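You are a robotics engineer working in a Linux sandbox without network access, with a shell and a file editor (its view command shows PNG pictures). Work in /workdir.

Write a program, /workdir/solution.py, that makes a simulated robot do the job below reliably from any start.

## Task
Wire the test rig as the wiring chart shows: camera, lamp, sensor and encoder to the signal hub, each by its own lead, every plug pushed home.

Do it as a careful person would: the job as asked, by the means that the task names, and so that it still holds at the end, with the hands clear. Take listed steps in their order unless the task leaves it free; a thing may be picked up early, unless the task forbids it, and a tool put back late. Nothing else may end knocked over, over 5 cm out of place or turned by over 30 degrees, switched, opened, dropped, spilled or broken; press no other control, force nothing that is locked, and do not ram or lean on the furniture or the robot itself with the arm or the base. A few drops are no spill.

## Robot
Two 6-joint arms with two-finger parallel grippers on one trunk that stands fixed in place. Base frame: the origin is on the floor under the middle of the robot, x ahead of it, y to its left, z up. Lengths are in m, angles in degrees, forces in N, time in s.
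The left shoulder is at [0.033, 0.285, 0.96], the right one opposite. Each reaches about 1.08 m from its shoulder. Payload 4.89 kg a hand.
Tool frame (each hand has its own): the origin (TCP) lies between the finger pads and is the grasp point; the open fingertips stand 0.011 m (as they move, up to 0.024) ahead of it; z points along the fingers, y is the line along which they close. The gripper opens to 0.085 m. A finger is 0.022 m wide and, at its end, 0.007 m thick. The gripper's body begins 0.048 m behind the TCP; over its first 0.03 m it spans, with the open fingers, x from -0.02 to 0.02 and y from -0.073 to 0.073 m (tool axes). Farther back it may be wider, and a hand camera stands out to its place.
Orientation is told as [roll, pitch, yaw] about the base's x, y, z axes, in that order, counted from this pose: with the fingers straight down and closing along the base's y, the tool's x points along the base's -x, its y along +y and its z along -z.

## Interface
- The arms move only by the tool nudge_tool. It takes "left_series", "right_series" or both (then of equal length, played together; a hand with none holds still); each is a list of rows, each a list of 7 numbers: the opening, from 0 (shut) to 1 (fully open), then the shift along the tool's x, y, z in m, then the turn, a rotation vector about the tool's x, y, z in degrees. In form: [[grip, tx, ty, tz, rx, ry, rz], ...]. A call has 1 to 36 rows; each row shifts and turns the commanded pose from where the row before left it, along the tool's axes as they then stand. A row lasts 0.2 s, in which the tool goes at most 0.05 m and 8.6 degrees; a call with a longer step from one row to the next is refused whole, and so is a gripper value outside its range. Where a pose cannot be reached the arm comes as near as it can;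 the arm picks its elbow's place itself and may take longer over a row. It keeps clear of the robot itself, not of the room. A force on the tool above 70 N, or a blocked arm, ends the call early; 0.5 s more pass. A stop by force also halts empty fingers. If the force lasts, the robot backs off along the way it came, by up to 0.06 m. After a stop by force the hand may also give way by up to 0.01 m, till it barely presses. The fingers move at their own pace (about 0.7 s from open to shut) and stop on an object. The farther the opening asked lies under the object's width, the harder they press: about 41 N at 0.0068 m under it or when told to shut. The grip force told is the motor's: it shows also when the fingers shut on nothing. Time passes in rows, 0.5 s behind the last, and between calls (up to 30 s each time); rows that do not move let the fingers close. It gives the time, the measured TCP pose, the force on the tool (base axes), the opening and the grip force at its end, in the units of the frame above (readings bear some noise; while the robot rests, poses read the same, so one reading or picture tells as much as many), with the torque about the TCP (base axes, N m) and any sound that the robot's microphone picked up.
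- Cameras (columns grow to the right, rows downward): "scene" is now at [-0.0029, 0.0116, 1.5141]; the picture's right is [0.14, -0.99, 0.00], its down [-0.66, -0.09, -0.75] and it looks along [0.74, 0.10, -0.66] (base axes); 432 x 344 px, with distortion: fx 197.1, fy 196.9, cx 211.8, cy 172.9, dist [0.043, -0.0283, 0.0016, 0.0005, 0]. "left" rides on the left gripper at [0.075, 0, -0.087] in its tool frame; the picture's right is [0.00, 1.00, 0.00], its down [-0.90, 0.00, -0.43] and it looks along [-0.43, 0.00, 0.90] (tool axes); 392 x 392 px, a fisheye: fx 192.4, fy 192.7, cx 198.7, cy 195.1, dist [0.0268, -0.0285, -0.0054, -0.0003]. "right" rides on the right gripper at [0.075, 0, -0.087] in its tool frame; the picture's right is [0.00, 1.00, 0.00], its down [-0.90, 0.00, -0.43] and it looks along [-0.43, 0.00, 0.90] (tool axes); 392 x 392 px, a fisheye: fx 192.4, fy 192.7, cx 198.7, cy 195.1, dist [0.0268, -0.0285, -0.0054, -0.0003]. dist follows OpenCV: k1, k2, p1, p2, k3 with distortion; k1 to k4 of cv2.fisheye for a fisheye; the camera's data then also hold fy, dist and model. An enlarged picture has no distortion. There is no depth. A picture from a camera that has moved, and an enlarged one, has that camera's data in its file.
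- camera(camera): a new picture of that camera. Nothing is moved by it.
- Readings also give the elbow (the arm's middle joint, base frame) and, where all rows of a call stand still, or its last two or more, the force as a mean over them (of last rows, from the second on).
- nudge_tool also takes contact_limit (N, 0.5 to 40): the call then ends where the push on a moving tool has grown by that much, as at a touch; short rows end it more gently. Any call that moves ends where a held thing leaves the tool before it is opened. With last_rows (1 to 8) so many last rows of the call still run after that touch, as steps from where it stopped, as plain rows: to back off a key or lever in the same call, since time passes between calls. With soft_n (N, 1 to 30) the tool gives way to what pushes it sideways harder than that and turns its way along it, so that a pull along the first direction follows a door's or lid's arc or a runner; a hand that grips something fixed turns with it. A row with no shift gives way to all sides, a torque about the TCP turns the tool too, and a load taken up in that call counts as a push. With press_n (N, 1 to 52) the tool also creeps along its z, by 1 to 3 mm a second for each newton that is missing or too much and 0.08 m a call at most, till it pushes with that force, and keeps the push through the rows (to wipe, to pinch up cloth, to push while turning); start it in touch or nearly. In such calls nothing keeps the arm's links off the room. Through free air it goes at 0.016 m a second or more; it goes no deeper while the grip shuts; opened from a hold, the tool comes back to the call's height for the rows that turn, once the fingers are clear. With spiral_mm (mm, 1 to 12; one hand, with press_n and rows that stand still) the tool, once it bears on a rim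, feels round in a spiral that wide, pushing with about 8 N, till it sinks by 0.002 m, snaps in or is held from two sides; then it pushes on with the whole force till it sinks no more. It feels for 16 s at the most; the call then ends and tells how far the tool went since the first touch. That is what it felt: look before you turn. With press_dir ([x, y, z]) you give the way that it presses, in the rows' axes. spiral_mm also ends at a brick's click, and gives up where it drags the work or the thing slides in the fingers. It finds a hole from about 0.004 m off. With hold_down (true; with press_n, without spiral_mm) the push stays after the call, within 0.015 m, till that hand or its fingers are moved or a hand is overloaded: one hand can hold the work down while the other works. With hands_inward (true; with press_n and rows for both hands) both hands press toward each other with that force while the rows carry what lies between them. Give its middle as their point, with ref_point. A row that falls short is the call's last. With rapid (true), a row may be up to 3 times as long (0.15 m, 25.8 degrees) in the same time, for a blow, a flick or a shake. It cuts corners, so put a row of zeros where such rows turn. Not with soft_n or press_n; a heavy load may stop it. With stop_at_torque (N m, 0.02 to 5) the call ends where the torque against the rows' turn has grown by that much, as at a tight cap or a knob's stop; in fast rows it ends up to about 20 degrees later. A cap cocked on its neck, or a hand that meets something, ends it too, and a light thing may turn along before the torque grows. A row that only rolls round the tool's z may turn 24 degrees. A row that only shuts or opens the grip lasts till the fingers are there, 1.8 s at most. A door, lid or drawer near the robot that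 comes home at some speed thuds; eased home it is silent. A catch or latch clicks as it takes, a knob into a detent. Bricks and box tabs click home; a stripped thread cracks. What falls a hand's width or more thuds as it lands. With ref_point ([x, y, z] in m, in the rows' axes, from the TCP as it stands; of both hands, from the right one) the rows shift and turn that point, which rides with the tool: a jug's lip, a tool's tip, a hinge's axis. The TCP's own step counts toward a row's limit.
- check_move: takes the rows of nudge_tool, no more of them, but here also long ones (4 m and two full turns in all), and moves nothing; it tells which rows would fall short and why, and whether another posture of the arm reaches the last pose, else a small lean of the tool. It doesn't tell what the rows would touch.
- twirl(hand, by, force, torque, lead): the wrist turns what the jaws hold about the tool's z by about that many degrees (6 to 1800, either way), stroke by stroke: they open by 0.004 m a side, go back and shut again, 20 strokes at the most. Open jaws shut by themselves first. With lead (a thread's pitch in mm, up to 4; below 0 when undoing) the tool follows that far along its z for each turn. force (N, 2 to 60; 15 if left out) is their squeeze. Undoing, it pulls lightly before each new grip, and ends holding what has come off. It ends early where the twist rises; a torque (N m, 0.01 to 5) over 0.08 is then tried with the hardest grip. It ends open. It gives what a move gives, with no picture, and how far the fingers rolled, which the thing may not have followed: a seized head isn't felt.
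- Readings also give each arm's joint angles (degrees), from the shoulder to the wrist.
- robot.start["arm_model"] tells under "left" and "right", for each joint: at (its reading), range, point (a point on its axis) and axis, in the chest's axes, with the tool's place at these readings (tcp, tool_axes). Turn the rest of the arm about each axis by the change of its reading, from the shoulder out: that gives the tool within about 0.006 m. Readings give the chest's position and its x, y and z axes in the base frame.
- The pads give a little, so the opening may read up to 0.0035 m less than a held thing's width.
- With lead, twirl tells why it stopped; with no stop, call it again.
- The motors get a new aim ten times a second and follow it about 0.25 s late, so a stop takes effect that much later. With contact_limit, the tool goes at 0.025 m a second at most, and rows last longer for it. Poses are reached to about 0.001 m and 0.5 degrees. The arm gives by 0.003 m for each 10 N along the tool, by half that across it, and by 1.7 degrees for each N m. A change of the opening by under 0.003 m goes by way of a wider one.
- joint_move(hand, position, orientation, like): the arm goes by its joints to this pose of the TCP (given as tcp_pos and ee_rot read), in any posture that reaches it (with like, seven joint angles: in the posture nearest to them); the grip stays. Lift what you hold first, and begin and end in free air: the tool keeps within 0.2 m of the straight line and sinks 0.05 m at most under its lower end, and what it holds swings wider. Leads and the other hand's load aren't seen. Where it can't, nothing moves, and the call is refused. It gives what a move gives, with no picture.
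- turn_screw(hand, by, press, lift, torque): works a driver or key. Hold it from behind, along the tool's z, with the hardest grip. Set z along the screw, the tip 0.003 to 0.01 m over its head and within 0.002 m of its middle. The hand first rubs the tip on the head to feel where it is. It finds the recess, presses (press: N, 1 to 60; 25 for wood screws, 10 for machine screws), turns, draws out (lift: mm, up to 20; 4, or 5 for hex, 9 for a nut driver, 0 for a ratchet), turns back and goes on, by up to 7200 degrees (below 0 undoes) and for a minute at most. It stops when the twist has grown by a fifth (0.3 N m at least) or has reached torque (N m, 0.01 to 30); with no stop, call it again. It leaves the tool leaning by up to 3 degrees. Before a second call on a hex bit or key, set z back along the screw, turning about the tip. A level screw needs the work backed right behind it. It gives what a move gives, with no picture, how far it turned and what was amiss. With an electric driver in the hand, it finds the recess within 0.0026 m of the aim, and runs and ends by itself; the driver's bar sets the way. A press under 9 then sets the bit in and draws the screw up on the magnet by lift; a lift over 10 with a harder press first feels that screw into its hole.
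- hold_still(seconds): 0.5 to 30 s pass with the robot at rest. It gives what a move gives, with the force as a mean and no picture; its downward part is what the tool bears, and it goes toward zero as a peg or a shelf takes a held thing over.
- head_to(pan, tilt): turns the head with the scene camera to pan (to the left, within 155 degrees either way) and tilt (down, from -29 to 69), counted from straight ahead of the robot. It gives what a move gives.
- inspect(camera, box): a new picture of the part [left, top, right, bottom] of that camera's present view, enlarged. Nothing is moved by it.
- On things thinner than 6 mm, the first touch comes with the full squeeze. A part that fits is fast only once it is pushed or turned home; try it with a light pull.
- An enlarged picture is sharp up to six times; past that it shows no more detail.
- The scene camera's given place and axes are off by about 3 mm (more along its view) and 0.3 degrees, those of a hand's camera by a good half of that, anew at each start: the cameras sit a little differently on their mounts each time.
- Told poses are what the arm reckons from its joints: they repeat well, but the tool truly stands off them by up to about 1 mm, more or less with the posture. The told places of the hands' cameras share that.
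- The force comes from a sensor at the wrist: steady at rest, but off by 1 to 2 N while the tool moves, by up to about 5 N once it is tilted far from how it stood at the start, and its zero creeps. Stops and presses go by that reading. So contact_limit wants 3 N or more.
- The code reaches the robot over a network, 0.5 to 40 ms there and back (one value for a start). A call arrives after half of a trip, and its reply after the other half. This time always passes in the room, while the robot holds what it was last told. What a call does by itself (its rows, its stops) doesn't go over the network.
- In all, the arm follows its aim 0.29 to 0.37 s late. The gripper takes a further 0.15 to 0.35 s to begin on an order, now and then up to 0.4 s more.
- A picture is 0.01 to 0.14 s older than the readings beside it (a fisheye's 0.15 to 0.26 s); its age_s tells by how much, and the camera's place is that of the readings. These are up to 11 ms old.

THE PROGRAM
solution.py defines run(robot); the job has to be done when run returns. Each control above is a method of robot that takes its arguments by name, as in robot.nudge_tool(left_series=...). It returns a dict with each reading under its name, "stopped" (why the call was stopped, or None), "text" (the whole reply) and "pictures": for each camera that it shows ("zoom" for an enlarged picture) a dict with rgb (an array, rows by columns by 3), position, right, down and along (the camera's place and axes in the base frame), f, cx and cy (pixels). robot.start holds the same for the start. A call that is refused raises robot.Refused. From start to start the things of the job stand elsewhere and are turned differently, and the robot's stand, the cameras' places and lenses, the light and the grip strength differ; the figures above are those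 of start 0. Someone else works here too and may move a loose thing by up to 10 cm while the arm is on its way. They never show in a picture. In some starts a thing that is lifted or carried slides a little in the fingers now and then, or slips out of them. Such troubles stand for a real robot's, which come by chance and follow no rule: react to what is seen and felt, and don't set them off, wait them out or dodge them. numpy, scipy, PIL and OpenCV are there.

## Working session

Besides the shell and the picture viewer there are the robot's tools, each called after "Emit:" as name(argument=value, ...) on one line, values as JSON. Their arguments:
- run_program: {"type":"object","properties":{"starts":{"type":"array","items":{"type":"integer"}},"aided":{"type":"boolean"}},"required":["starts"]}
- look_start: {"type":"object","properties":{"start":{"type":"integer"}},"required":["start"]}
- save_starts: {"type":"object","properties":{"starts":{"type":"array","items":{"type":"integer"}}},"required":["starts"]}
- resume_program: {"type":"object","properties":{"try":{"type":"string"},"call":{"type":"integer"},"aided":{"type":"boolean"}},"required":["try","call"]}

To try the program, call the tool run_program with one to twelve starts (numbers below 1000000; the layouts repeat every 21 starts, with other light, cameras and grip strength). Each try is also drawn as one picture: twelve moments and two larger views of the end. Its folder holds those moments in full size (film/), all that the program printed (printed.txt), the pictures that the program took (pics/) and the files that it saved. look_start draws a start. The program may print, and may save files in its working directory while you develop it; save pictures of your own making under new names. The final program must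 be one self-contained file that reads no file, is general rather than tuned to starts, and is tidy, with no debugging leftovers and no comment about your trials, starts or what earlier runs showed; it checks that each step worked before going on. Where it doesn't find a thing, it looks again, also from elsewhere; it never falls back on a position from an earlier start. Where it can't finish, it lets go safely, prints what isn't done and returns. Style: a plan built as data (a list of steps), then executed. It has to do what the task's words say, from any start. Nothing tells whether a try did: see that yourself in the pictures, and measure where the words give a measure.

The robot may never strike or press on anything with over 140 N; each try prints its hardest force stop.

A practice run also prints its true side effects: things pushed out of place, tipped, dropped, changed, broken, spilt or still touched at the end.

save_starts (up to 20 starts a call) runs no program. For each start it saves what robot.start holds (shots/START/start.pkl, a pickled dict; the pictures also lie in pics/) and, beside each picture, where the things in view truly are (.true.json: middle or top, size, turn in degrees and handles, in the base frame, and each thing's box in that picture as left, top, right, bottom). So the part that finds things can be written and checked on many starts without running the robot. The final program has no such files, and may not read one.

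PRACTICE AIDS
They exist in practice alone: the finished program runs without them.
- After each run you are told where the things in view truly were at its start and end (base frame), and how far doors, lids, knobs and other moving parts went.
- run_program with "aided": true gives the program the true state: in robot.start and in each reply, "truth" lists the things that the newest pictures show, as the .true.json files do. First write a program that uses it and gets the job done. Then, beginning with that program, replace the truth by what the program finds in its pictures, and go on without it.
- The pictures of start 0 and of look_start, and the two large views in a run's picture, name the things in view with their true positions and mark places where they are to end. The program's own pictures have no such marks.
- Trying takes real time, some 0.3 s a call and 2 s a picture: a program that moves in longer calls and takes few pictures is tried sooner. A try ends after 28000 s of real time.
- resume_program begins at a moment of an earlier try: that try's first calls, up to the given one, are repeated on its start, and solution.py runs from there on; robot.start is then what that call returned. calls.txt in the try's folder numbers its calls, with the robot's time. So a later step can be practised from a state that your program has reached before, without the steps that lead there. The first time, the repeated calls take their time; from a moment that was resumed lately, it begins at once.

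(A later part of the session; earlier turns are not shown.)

Emit:
run_program(starts=[20,1008,1009,1010,1011,1012,1013,1014,1015,1016,1017,1018])

```text
start 20: the program ran to its end; ended at 471 s after 268 calls; force stops 0; side effects: none; picture: runs/041_start20/film.png
truly, at the start (base frame, m): blue lead middle [0.734, -0.18, 0.746]; blue plug middle [0.733, -0.048, 0.747], turned -149.0 degrees; blue plug middle [0.692, -0.073, 0.747], turned -149.0 degrees; yellow lead middle [0.74, -0.264, 0.743]; yellow plug middle [0.805, -0.153, 0.747], turned 161.0 degrees; yellow plug middle [0.76, -0.137, 0.747], turned 161.0 degrees; green lead middle [0.746, 0.117, 0.743]; green plug middle [0.789, -0.004, 0.747], turned 30.0 degrees; green plug middle [0.831, 0.02, 0.747], turned 30.0 degrees; red lead middle [0.687, 0.23, 0.744]; red plug middle [0.704, 0.101, 0.748], turned 20.0 degrees; red plug middle [0.744, 0.118, 0.748], turned 15.0 degrees; wash bowl middle [0.75, 0.57, 0.938], turned 180.0 degrees
truly, at the end (base frame, m): blue lead middle [0.744, 0.15, 0.754]; blue plug middle [0.859, 0.04, 0.77], turned 90.0 degrees; blue plug middle [0.859, 0.224, 0.77], turned 90.0 degrees; yellow lead middle [0.74, 0.036, 0.755]; yellow plug middle [0.859, -0.06, 0.77], turned 89.0 degrees; yellow plug middle [0.859, 0.134, 0.77], turned 90.0 degrees; green lead middle [0.741, -0.106, 0.753]; green plug middle [0.859, -0.205, 0.77], turned 89.0 degrees; green plug middle [0.859, -0.01, 0.77], turned 90.0 degrees; red lead middle [0.739, -0.2, 0.754]; red plug middle [0.859, -0.295, 0.77], turned 90.0 degrees; red plug middle [0.859, -0.11, 0.77], turned 90.0 degrees; wash bowl middle [0.75, 0.57, 0.938], turned 180.0 degrees
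all leads are connected as the chart shows

start 1008: the program ran to its end; ended at 654 s after 378 calls; force stops 0; side effects: none; picture: runs/041_start1008/film.png
truly, at the start (base frame, m): blue lead middle [0.682, -0.098, 0.743]; blue plug middle [0.728, 0.022, 0.747], turned 170.0 degrees; blue plug middle [0.68, 0.031, 0.747], turned 170.0 degrees; yellow lead middle [0.745, -0.258, 0.743]; yellow plug middle [0.789, -0.137, 0.747], turned 171.0 degrees; yellow plug middle [0.742, -0.129, 0.747], turned 171.0 degrees; green lead middle [0.778, 0.22, 0.743]; green plug middle [0.75, 0.095, 0.747], turned -2.0 degrees; green plug middle [0.798, 0.093, 0.747], turned -2.0 degrees; red lead middle [0.665, 0.292, 0.743]; red plug middle [0.648, 0.164, 0.747], turned 3.0 degrees; red plug middle [0.696, 0.167, 0.747], turned 3.0 degrees
truly, at the end (base frame, m): blue lead middle [0.69, 0.185, 0.753]; blue plug middle [0.809, 0.09, 0.77], turned 90.0 degrees; blue plug middle [0.809, 0.274, 0.77], turned 91.0 degrees; yellow lead middle [0.69, 0.088, 0.754]; yellow plug middle [0.809, -0.011, 0.77], turned 90.0 degrees; yellow plug middle [0.809, 0.185, 0.77], turned 90.0 degrees; green lead middle [0.691, -0.054, 0.765]; green plug middle [0.809, -0.155, 0.77], turned -179.0 degrees; green plug middle [0.809, 0.04, 0.77], turned 90.0 degrees; red lead middle [0.689, -0.148, 0.755]; red plug middle [0.809, -0.245, 0.77], turned 90.0 degrees; red plug middle [0.808, -0.06, 0.771], turned 90.0 degrees; wash bowl middle [0.7, 0.62, 0.938], turned 180.0 degrees
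setback: the fingers came down on something
setback: the fingers came down on something
setback: the green cable is not where it was seen
all leads are connected as the chart shows

start 1009: the program ran to its end; ended at 532 s after 303 calls; force stops 0; side effects: none; picture: runs/041_start1009/film.png
truly, at the start (base frame, m): blue lead middle [0.73, -0.135, 0.743]; blue plug middle [0.776, -0.015, 0.747], turned 170.0 degrees; blue plug middle [0.729, -0.006, 0.747], turned 170.0 degrees; yellow lead middle [0.804, -0.239, 0.743]; yellow plug middle [0.825, -0.112, 0.747], turned -179.0 degrees; yellow plug middle [0.777, -0.113, 0.747], turned -179.0 degrees; green lead middle [0.826, 0.213, 0.743]; green plug middle [0.785, 0.091, 0.747], turned -8.0 degrees; green plug middle [0.833, 0.084, 0.747], turned -8.0 degrees; red lead middle [0.677, 0.324, 0.743]; red plug middle [0.7, 0.197, 0.747], turned 21.0 degrees; red plug middle [0.745, 0.214, 0.747], turned 21.0 degrees
truly, at the end (base frame, m): blue lead middle [0.74, 0.181, 0.753]; blue plug middle [0.859, 0.09, 0.77], turned 90.0 degrees; blue plug middle [0.859, 0.275, 0.77], turned 90.0 degrees; yellow lead middle [0.741, 0.085, 0.754]; yellow plug middle [0.859, -0.01, 0.77], turned 90.0 degrees; yellow plug middle [0.859, 0.185, 0.77], turned 90.0 degrees; green lead middle [0.751, -0.054, 0.756]; green plug middle [0.859, 0.04, 0.77], turned 90.0 degrees; green plug middle [0.859, -0.155, 0.77], turned 90.0 degrees; red lead middle [0.74, -0.147, 0.754]; red plug middle [0.859, -0.245, 0.77], turned 90.0 degrees; red plug middle [0.859, -0.06, 0.77], turned 90.0 degrees; wash bowl middle [0.75, 0.62, 0.938], turned 180.0 degrees
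all leads are connected as the chart shows

start 1010: the program ran to its end; ended at 510 s after 289 calls; force stops 0; side effects: none; picture: runs/041_start1010/film.png
truly, at the start (base frame, m): blue lead middle [0.71, -0.076, 0.743]; blue plug middle [0.769, 0.038, 0.747], turned 163.0 degrees; blue plug middle [0.723, 0.052, 0.747], turned 163.0 degrees; yellow lead middle [0.823, -0.186, 0.743]; yellow plug middle [0.829, -0.056, 0.747], turned -167.0 degrees; yellow plug middle [0.782, -0.066, 0.747], turned -167.0 degrees; green lead middle [0.765, 0.306, 0.745]; green plug middle [0.777, 0.175, 0.747], turned 17.0 degrees; green plug middle [0.826, 0.196, 0.747], turned 13.0 degrees; red lead middle [0.744, 0.354, 0.744]; red plug middle [0.683, 0.239, 0.747], turned -15.0 degrees; red plug middle [0.731, 0.227, 0.747], turned -18.0 degrees; wash bowl middle [0.75, 0.67, 0.938], turned 180.0 degrees
truly, at the end (base frame, m): blue lead middle [0.74, 0.235, 0.754]; blue plug middle [0.859, 0.14, 0.77], turned 90.0 degrees; blue plug middle [0.859, 0.325, 0.77], turned 90.0 degrees; yellow lead middle [0.741, 0.14, 0.754]; yellow plug middle [0.859, 0.04, 0.77], turned 90.0 degrees; yellow plug middle [0.859, 0.235, 0.77], turned 90.0 degrees; green lead middle [0.74, -0.004, 0.754]; green plug middle [0.859, -0.105, 0.77], turned 89.0 degrees; green plug middle [0.859, 0.09, 0.77], turned 90.0 degrees; red lead middle [0.74, -0.1, 0.763]; red plug middle [0.859, -0.195, 0.77], turned 146.0 degrees; red plug middle [0.859, -0.01, 0.77], turned -157.0 degrees; wash bowl middle [0.75, 0.67, 0.938], turned 180.0 degrees
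all leads are connected as the chart shows

start 1011: the program ran to its end; ended at 550 s after 317 calls; force stops 0; side effects: none; picture: runs/041_start1011/film.png
truly, at the start (base frame, m): blue lead middle [0.715, -0.139, 0.743]; blue plug middle [0.723, -0.007, 0.747], turned -150.0 degrees; blue plug middle [0.681, -0.031, 0.747], turned -150.0 degrees; yellow lead middle [0.764, -0.285, 0.743]; yellow plug middle [0.791, -0.159, 0.747], turned 179.0 degrees; yellow plug middle [0.743, -0.158, 0.747], turned 179.0 degrees; green lead middle [0.689, 0.199, 0.743]; green plug middle [0.725, 0.082, 0.747], turned 35.0 degrees; green plug middle [0.773, 0.095, 0.747], turned 27.0 degrees; red lead middle [0.606, 0.236, 0.742]; red plug middle [0.669, 0.125, 0.747], turned 40.0 degrees; red plug middle [0.706, 0.155, 0.747], turned 38.0 degrees; wash bowl middle [0.7, 0.62, 0.938], turned 180.0 degrees
truly, at the end (base frame, m): blue lead middle [0.698, 0.213, 0.756]; blue plug middle [0.809, 0.09, 0.77], turned 88.0 degrees; blue plug middle [0.809, 0.275, 0.77], turned 90.0 degrees; yellow lead middle [0.691, 0.085, 0.758]; yellow plug middle [0.809, -0.01, 0.77], turned 90.0 degrees; yellow plug middle [0.809, 0.185, 0.77], turned 90.0 degrees; green lead middle [0.691, -0.055, 0.753]; green plug middle [0.809, -0.155, 0.77], turned 90.0 degrees; green plug middle [0.809, 0.04, 0.77], turned 90.0 degrees; red lead middle [0.689, -0.15, 0.754]; red plug middle [0.809, -0.245, 0.77], turned 90.0 degrees; red plug middle [0.809, -0.06, 0.77], turned 90.0 degrees; wash bowl middle [0.7, 0.62, 0.938], turned 180.0 degrees
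all leads are connected as the chart shows

start 1012: the program ran to its end; ended at 563 s after 315 calls; force stops 0; side effects: none; picture: runs/041_start1012/film.png
truly, at the start (base frame, m): blue lead middle [0.619, -0.181, 0.743]; blue plug middle [0.681, -0.068, 0.747], turned 162.0 degrees; blue plug middle [0.635, -0.053, 0.747], turned 162.0 degrees; yellow lead middle [0.703, -0.226, 0.743]; yellow plug middle [0.776, -0.12, 0.747], turned 156.0 degrees; yellow plug middle [0.733, -0.101, 0.747], turned 156.0 degrees; green lead middle [0.724, 0.152, 0.743]; green plug middle [0.677, 0.03, 0.747], turned -2.0 degrees; green plug middle [0.725, 0.028, 0.747], turned -2.0 degrees; red lead middle [0.612, 0.254, 0.743]; red plug middle [0.633, 0.127, 0.747], turned 20.0 degrees; red plug middle [0.678, 0.144, 0.747], turned 20.0 degrees; wash bowl middle [0.7, 0.62, 0.938], turned 180.0 degrees
truly, at the end (base frame, m): blue lead middle [0.69, 0.184, 0.753]; blue plug middle [0.809, 0.09, 0.77], turned 90.0 degrees; blue plug middle [0.809, 0.275, 0.77], turned 90.0 degrees; yellow lead middle [0.691, 0.088, 0.754]; yellow plug middle [0.809, -0.01, 0.77], turned 90.0 degrees; yellow plug middle [0.809, 0.185, 0.77], turned 90.0 degrees; green lead middle [0.691, -0.048, 0.753]; green plug middle [0.809, -0.155, 0.77], turned 90.0 degrees; green plug middle [0.809, 0.04, 0.77], turned 90.0 degrees; red lead middle [0.689, -0.149, 0.754]; red plug middle [0.809, -0.245, 0.77], turned 90.0 degrees; red plug middle [0.809, -0.06, 0.77], turned 90.0 degrees; wash bowl middle [0.7, 0.62, 0.938], turned 180.0 degrees
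all leads are connected as the chart shows

start 1013: the program ran to its end; ended at 474 s after 268 calls; force stops 0; side effects: none; picture: runs/041_start1013/film.png
truly, at the start (base frame, m): blue lead middle [0.676, -0.151, 0.743]; blue plug middle [0.714, -0.027, 0.747], turned 178.0 degrees; blue plug middle [0.666, -0.025, 0.747], turned 178.0 degrees; yellow lead middle [0.725, -0.258, 0.743]; yellow plug middle [0.765, -0.135, 0.747], turned 173.0 degrees; yellow plug middle [0.717, -0.129, 0.747], turned 173.0 degrees; green lead middle [0.787, 0.195, 0.743]; green plug middle [0.739, 0.083, 0.747], turned -24.0 degrees; green plug middle [0.783, 0.063, 0.747], turned -24.0 degrees; red lead middle [0.595, 0.251, 0.741]; red plug middle [0.651, 0.135, 0.747], turned 36.0 degrees; red plug middle [0.689, 0.163, 0.747], turned 36.0 degrees; wash bowl middle [0.7, 0.57, 0.938], turned 180.0 degrees
truly, at the end (base frame, m): blue lead middle [0.69, 0.134, 0.754]; blue plug middle [0.809, 0.04, 0.77], turned 90.0 degrees; blue plug middle [0.809, 0.225, 0.77], turned 91.0 degrees; yellow lead middle [0.69, 0.038, 0.754]; yellow plug middle [0.809, -0.06, 0.77], turned 89.0 degrees; yellow plug middle [0.809, 0.135, 0.77], turned 90.0 degrees; green lead middle [0.691, -0.112, 0.753]; green plug middle [0.809, -0.205, 0.77], turned 90.0 degrees; green plug middle [0.809, -0.01, 0.77], turned 90.0 degrees; red lead middle [0.689, -0.199, 0.754]; red plug middle [0.809, -0.295, 0.77], turned 90.0 degrees; red plug middle [0.809, -0.11, 0.77], turned 90.0 degrees; wash bowl middle [0.7, 0.57, 0.938], turned 180.0 degrees
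all leads are connected as the chart shows

start 1014: the program ran to its end; ended at 517 s after 290 calls; force stops 0; side effects: none; picture: runs/041_start1014/film.png
truly, at the start (base frame, m): blue lead middle [0.729, -0.122, 0.743]; blue plug middle [0.78, -0.002, 0.747], turned -166.0 degrees; blue plug middle [0.734, -0.014, 0.747], turned -166.0 degrees; yellow lead middle [0.789, -0.31, 0.743]; yellow plug middle [0.766, -0.18, 0.747], turned -147.0 degrees; yellow plug middle [0.726, -0.206, 0.747], turned -147.0 degrees; green lead middle [0.735, 0.205, 0.743]; green plug middle [0.734, 0.076, 0.747], turned 10.0 degrees; green plug middle [0.781, 0.084, 0.747], turned 10.0 degrees; red lead middle [0.631, 0.175, 0.743]; red plug middle [0.635, 0.046, 0.747], turned 13.0 degrees; red plug middle [0.682, 0.056, 0.747], turned 13.0 degrees; wash bowl middle [0.7, 0.57, 0.938], turned 180.0 degrees
truly, at the end (base frame, m): blue lead middle [0.694, 0.153, 0.753]; blue plug middle [0.809, 0.04, 0.77], turned 90.0 degrees; blue plug middle [0.809, 0.225, 0.77], turned 90.0 degrees; yellow lead middle [0.692, 0.045, 0.753]; yellow plug middle [0.809, -0.06, 0.77], turned 90.0 degrees; yellow plug middle [0.809, 0.135, 0.77], turned 90.0 degrees; green lead middle [0.69, -0.109, 0.753]; green plug middle [0.809, -0.205, 0.77], turned 90.0 degrees; green plug middle [0.809, -0.01, 0.77], turned 90.0 degrees; red lead middle [0.69, -0.196, 0.754]; red plug middle [0.808, -0.295, 0.769], turned 90.0 degrees; red plug middle [0.809, -0.11, 0.77], turned 90.0 degrees; wash bowl middle [0.7, 0.57, 0.938], turned 180.0 degrees
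all leads are connected as the chart shows

start 1015: the program ran to its end; ended at 555 s after 316 calls; force stops 0; side effects: none; picture: runs/041_start1015/film.png
truly, at the start (base frame, m): blue lead middle [0.67, -0.04, 0.743]; blue plug middle [0.725, 0.077, 0.747], turned 166.0 degrees; blue plug middle [0.678, 0.089, 0.747], turned 166.0 degrees; yellow lead middle [0.736, -0.169, 0.743]; yellow plug middle [0.789, -0.052, 0.747], turned 166.0 degrees; yellow plug middle [0.743, -0.04, 0.747], turned 166.0 degrees; green lead middle [0.741, 0.291, 0.743]; green plug middle [0.738, 0.162, 0.747], turned 9.0 degrees; green plug middle [0.785, 0.17, 0.747], turned 9.0 degrees; red lead middle [0.632, 0.324, 0.743]; red plug middle [0.648, 0.197, 0.747], turned 18.0 degrees; red plug middle [0.694, 0.212, 0.747], turned 18.0 degrees; wash bowl middle [0.7, 0.67, 0.938], turned 180.0 degrees
truly, at the end (base frame, m): blue lead middle [0.69, 0.235, 0.754]; blue plug middle [0.809, 0.14, 0.77], turned 90.0 degrees; blue plug middle [0.809, 0.325, 0.771], turned 90.0 degrees; yellow lead middle [0.691, 0.138, 0.754]; yellow plug middle [0.809, 0.04, 0.77], turned 90.0 degrees; yellow plug middle [0.809, 0.235, 0.77], turned 90.0 degrees; green lead middle [0.69, -0.006, 0.754]; green plug middle [0.809, -0.105, 0.77], turned 89.0 degrees; green plug middle [0.809, 0.09, 0.77], turned 90.0 degrees; red lead middle [0.689, -0.1, 0.755]; red plug middle [0.809, -0.195, 0.77], turned 90.0 degrees; red plug middle [0.808, -0.01, 0.771], turned 90.0 degrees; wash bowl middle [0.7, 0.67, 0.938], turned 180.0 degrees
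all leads are connected as the chart shows

start 1016: the program ran to its end; ended at 514 s after 290 calls; force stops 0; side effects: none; picture: runs/041_start1016/film.png
truly, at the start (base frame, m): blue lead middle [0.633, -0.077, 0.743]; blue plug middle [0.704, 0.031, 0.747], turned 157.0 degrees; blue plug middle [0.66, 0.05, 0.747], turned 157.0 degrees; yellow lead middle [0.781, -0.082, 0.743]; yellow plug middle [0.801, 0.045, 0.747], turned -178.0 degrees; yellow plug middle [0.753, 0.044, 0.747], turned -178.0 degrees; green lead middle [0.751, 0.326, 0.743]; green plug middle [0.724, 0.2, 0.747], turned -2.0 degrees; green plug middle [0.772, 0.199, 0.747], turned -2.0 degrees; red lead middle [0.686, 0.25, 0.743]; red plug middle [0.659, 0.127, 0.747], turned -8.0 degrees; red plug middle [0.706, 0.121, 0.747], turned -8.0 degrees; wash bowl middle [0.7, 0.67, 0.938], turned 180.0 degrees
truly, at the end (base frame, m): blue lead middle [0.693, 0.214, 0.76]; blue plug middle [0.809, 0.14, 0.77], turned 90.0 degrees; blue plug middle [0.809, 0.325, 0.77], turned 90.0 degrees; yellow lead middle [0.691, 0.136, 0.754]; yellow plug middle [0.809, 0.04, 0.77], turned 90.0 degrees; yellow plug middle [0.809, 0.235, 0.77], turned 90.0 degrees; green lead middle [0.713, -0.01, 0.756]; green plug middle [0.809, -0.105, 0.77], turned -90.0 degrees; green plug middle [0.809, 0.089, 0.77], turned 91.0 degrees; red lead middle [0.689, -0.106, 0.754]; red plug middle [0.809, -0.195, 0.77], turned 90.0 degrees; red plug middle [0.809, -0.01, 0.77], turned 90.0 degrees; wash bowl middle [0.7, 0.67, 0.938], turned 180.0 degrees
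all leads are connected as the chart shows

start 1017: the program ran to its end; ended at 552 s after 310 calls; force stops 0; side effects: none; picture: runs/041_start1017/film.png
truly, at the start (base frame, m): blue lead middle [0.676, -0.124, 0.743]; blue plug middle [0.673, 0.005, 0.747], turned -167.0 degrees; blue plug middle [0.625, -0.005, 0.747], turned -167.0 degrees; yellow lead middle [0.738, -0.237, 0.744]; yellow plug middle [0.771, -0.111, 0.747], turned 176.0 degrees; yellow plug middle [0.714, -0.11, 0.75], turned 176.0 degrees; green lead middle [0.765, 0.208, 0.744]; green plug middle [0.736, 0.087, 0.747], turned -11.0 degrees; green plug middle [0.783, 0.078, 0.747], turned -11.0 degrees; red lead middle [0.744, 0.291, 0.743]; red plug middle [0.666, 0.188, 0.747], turned -27.0 degrees; red plug middle [0.709, 0.167, 0.747], turned -27.0 degrees; wash bowl middle [0.7, 0.62, 0.938], turned 180.0 degrees
truly, at the end (base frame, m): blue lead middle [0.69, 0.18, 0.753]; blue plug middle [0.809, 0.09, 0.77], turned 90.0 degrees; blue plug middle [0.809, 0.275, 0.77], turned 90.0 degrees; yellow lead middle [0.69, 0.088, 0.753]; yellow plug middle [0.809, -0.01, 0.77], turned 90.0 degrees; yellow plug middle [0.809, 0.185, 0.77], turned 90.0 degrees; green lead middle [0.69, -0.062, 0.754]; green plug middle [0.809, -0.155, 0.77], turned 90.0 degrees; green plug middle [0.809, 0.04, 0.77], turned 90.0 degrees; red lead middle [0.689, -0.154, 0.755]; red plug middle [0.809, -0.245, 0.77], turned 90.0 degrees; red plug middle [0.809, -0.06, 0.77], turned 90.0 degrees; wash bowl middle [0.7, 0.62, 0.938], turned 180.0 degrees
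all leads are connected as the chart shows

start 1018: the program ran to its end; ended at 487 s after 273 calls; force stops 0; side effects: none; picture: runs/041_start1018/film.png
truly, at the start (base frame, m): blue lead middle [0.619, -0.286, 0.743]; blue plug middle [0.682, -0.173, 0.747], turned 161.0 degrees; blue plug middle [0.637, -0.158, 0.747], turned 161.0 degrees; yellow lead middle [0.721, -0.271, 0.743]; yellow plug middle [0.78, -0.157, 0.747], turned 164.0 degrees; yellow plug middle [0.734, -0.143, 0.747], turned 164.0 degrees; green lead middle [0.787, 0.172, 0.743]; green plug middle [0.733, 0.066, 0.747], turned -31.0 degrees; green plug middle [0.774, 0.041, 0.747], turned -31.0 degrees; red lead middle [0.597, 0.279, 0.741]; red plug middle [0.634, 0.155, 0.747], turned 27.0 degrees; red plug middle [0.677, 0.178, 0.747], turned 27.0 degrees; wash bowl middle [0.7, 0.62, 0.938], turned 180.0 degrees
truly, at the end (base frame, m): blue lead middle [0.689, 0.182, 0.755]; blue plug middle [0.809, 0.09, 0.77], turned 90.0 degrees; blue plug middle [0.809, 0.275, 0.77], turned 90.0 degrees; yellow lead middle [0.691, 0.089, 0.754]; yellow plug middle [0.809, -0.01, 0.77], turned 90.0 degrees; yellow plug middle [0.809, 0.185, 0.77], turned 90.0 degrees; green lead middle [0.691, -0.067, 0.754]; green plug middle [0.809, -0.155, 0.77], turned 90.0 degrees; green plug middle [0.809, 0.04, 0.77], turned 90.0 degrees; red lead middle [0.689, -0.15, 0.755]; red plug middle [0.809, -0.245, 0.77], turned 90.0 degrees; red plug middle [0.809, -0.06, 0.77], turned 90.0 degrees; wash bowl middle [0.7, 0.62, 0.938], turned 180.0 degrees
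all leads are connected as the chart shows
```

View /workdir/runs/041_start20/film.png

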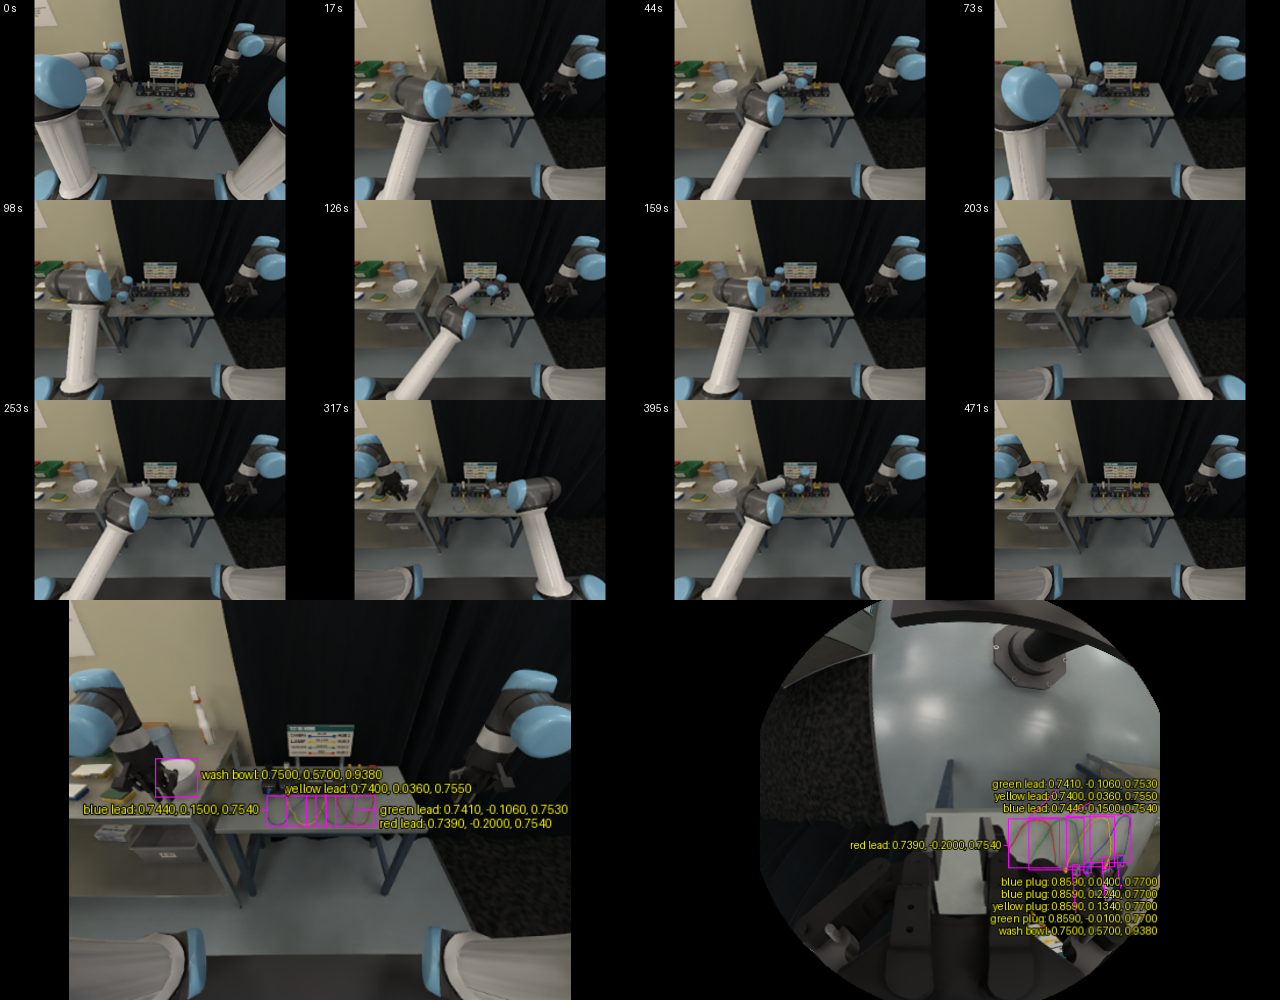

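View /workdir/runs/041_start1008/film.png

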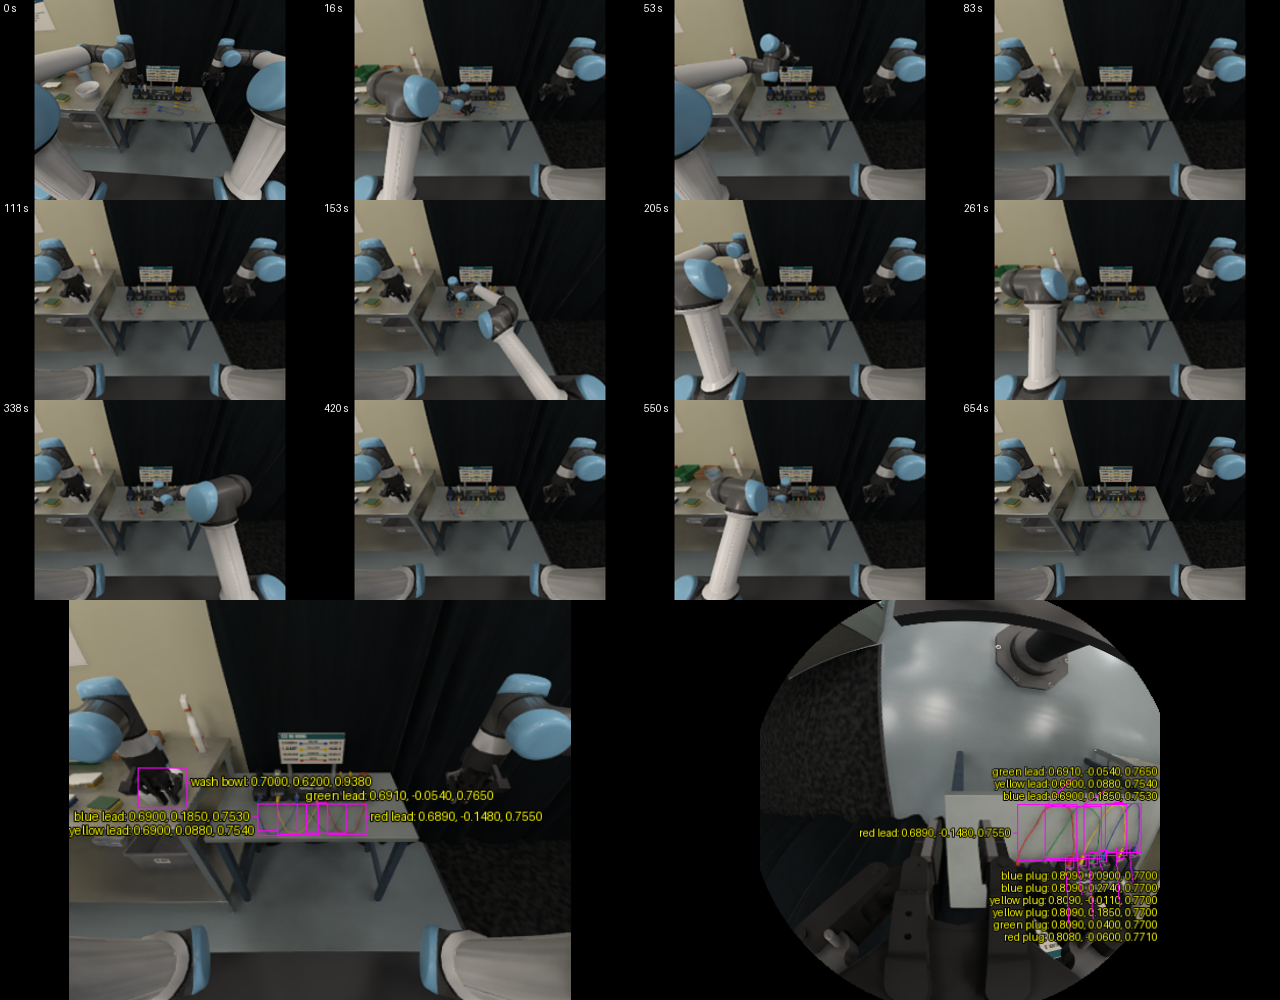

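View /workdir/runs/041_start1010/film.png

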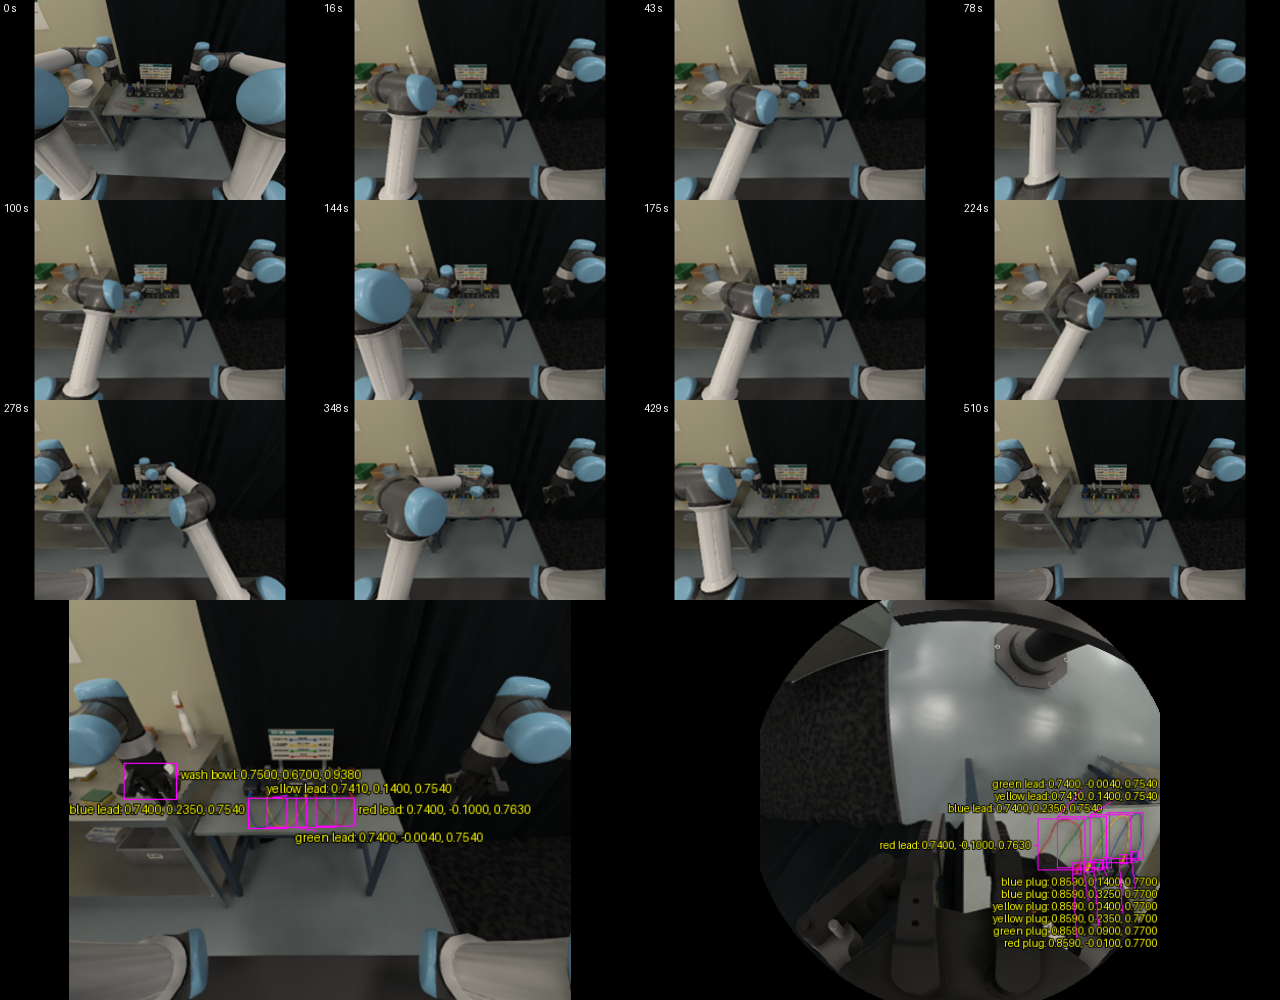

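```bash
cd /workdir; for d in runs/041_*; do echo "$d: $(grep -c -i thud $d/calls.txt) thuds, $(grep -c -i click $d/calls.txt) clicks"; done; head -c 1500 runs/041_start1008/calls.txt; ls runs/041_start1008
```

```text
runs/041_start1008: 0 thuds, 0 clicks
runs/041_start1009: 0 thuds, 0 clicks
runs/041_start1010: 0 thuds, 0 clicks
runs/041_start1011: 0 thuds, 0 clicks
runs/041_start1012: 0 thuds, 0 clicks
runs/041_start1013: 0 thuds, 0 clicks
runs/041_start1014: 0 thuds, 0 clicks
runs/041_start1015: 0 thuds, 0 clicks
runs/041_start1016: 0 thuds, 0 clicks
runs/041_start1017: 0 thuds, 0 clicks
runs/041_start1018: 0 thuds, 0 clicks
runs/041_start20: 0 thuds, 0 clicks
1 1.8 s nudge_tool
2 3.8 s nudge_tool
3 4.8 s head_to
4 5.9 s hold_still
5 5.9 s camera
6 5.9 s inspect
7 5.9 s inspect
8 6.0 s inspect
9 6.2 s inspect
10 6.5 s inspect
11 6.5 s inspect
12 6.5 s inspect
13 11.0 s nudge_tool
14 11.0 s inspect
15 13.0 s nudge_tool
16 13.0 s inspect
17 14.7 s nudge_tool
18 16.1 s nudge_tool
19 17.8 s nudge_tool
20 21.4 s nudge_tool
21 25.4 s nudge_tool
22 25.4 s inspect
23 27.4 s nudge_tool
24 27.4 s inspect
25 29.1 s nudge_tool
26 30.3 s nudge_tool
27 32.3 s nudge_tool
28 36.3 s nudge_tool
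29 40.6 s nudge_tool
30 40.6 s inspect
31 43.5 s nudge_tool
32 44.7 s nudge_tool
33 45.9 s nudge_tool
34 53.3 s nudge_tool
35 55.7 s nudge_tool
36 57.7 s nudge_tool
37 65.6 s nudge_tool
38 70.4 s nudge_tool
39 70.4 s inspect
40 72.0 s nudge_tool
41 76.0 s nudge_tool
42 77.8 s nudge_tool
43 78.9 s nudge_tool
44 80.9 s nudge_tool
45 80.9 s inspect
46 83.3 s nudge_tool
47 83.4 s inspect
48 83.4 s inspect
49 83.4 s inspect
50 88.2 s nudge_tool
51 88.2 s inspect
52 91.1 s nudge_tool
53 92.3 s nudge_tool
54 93.5 s nudge_tool
55 94.5 s nudge_tool
56 98.0 s nudge_tool
57 98.0 s inspect
58 99.6 s nudge_tool
59 103.4 s nudge_tool
60 104.7 s nudge_tool
61 105.7 s nudge_tool
62 107.9 s nudge_tool
63 107.9 s inspect
64 110.9 s nudge_tool
65 110.9 s inspect
66 110.9 s inspect
67 110.9 s inspect
68 116.8 s nudge_tool
69 116.8 s inspect
70 119.6 s nudge_tool
71 120.8 s nudge_tool
72 122.0 s nudge_tool
73 129.4 s nudge_tool
74 132.1 s nudge_tool
75 134.9 s nudge_tool
76 142.7calls.txt
film
film.png
pics
printed.txt
solution.py
```

```bash
cd /workdir && ls runs/041_start1008/pics | tail -8; cat dev/mont.py; cat dev/order.py
```

```text
419_zoom.json
419_zoom.png
421_zoom.json
421_zoom.png
422_zoom.json
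422_zoom.png
423_zoom.json
423_zoom.png
import sys
from PIL import Image
def mont(fs,cols,out='/tmp/m.png',scale=1.0):
    ims=[Image.open(f).convert('RGB') if isinstance(f,str) else Image.fromarray(f) for f in fs]
    if scale!=1: ims=[i.resize((int(i.width*scale),int(i.height*scale)),Image.LANCZOS) for i in ims]
    w=max(i.width for i in ims); h=max(i.height for i in ims)
    im=Image.new('RGB',(w*cols,h*((len(ims)+cols-1)//cols)))
    for k,i in enumerate(ims): im.paste(i,(w*(k%cols),h*(k//cols)))
    im.save(out)
if __name__=='__main__':
    mont(sys.argv[3:],int(sys.argv[1]),scale=float(sys.argv[2]))
import glob,re,sys
# order in which the leads were first completed, and count of thuds / pops
for d in sorted(glob.glob(f'/workdir/runs/{sys.argv[1]}_start*')):
    t=open(d+'/log.txt').read(); order=[]
    for c,ins in re.findall(r'(\w+) in \{([^}]*)\} loose',t):
        if ins.count(':')==2 and c not in order: order.append(c)
    print(d[-3:],''.join(c[0] for c in order),'thud' * t.count('thud'),t.count('pop'),end=' | ')
```

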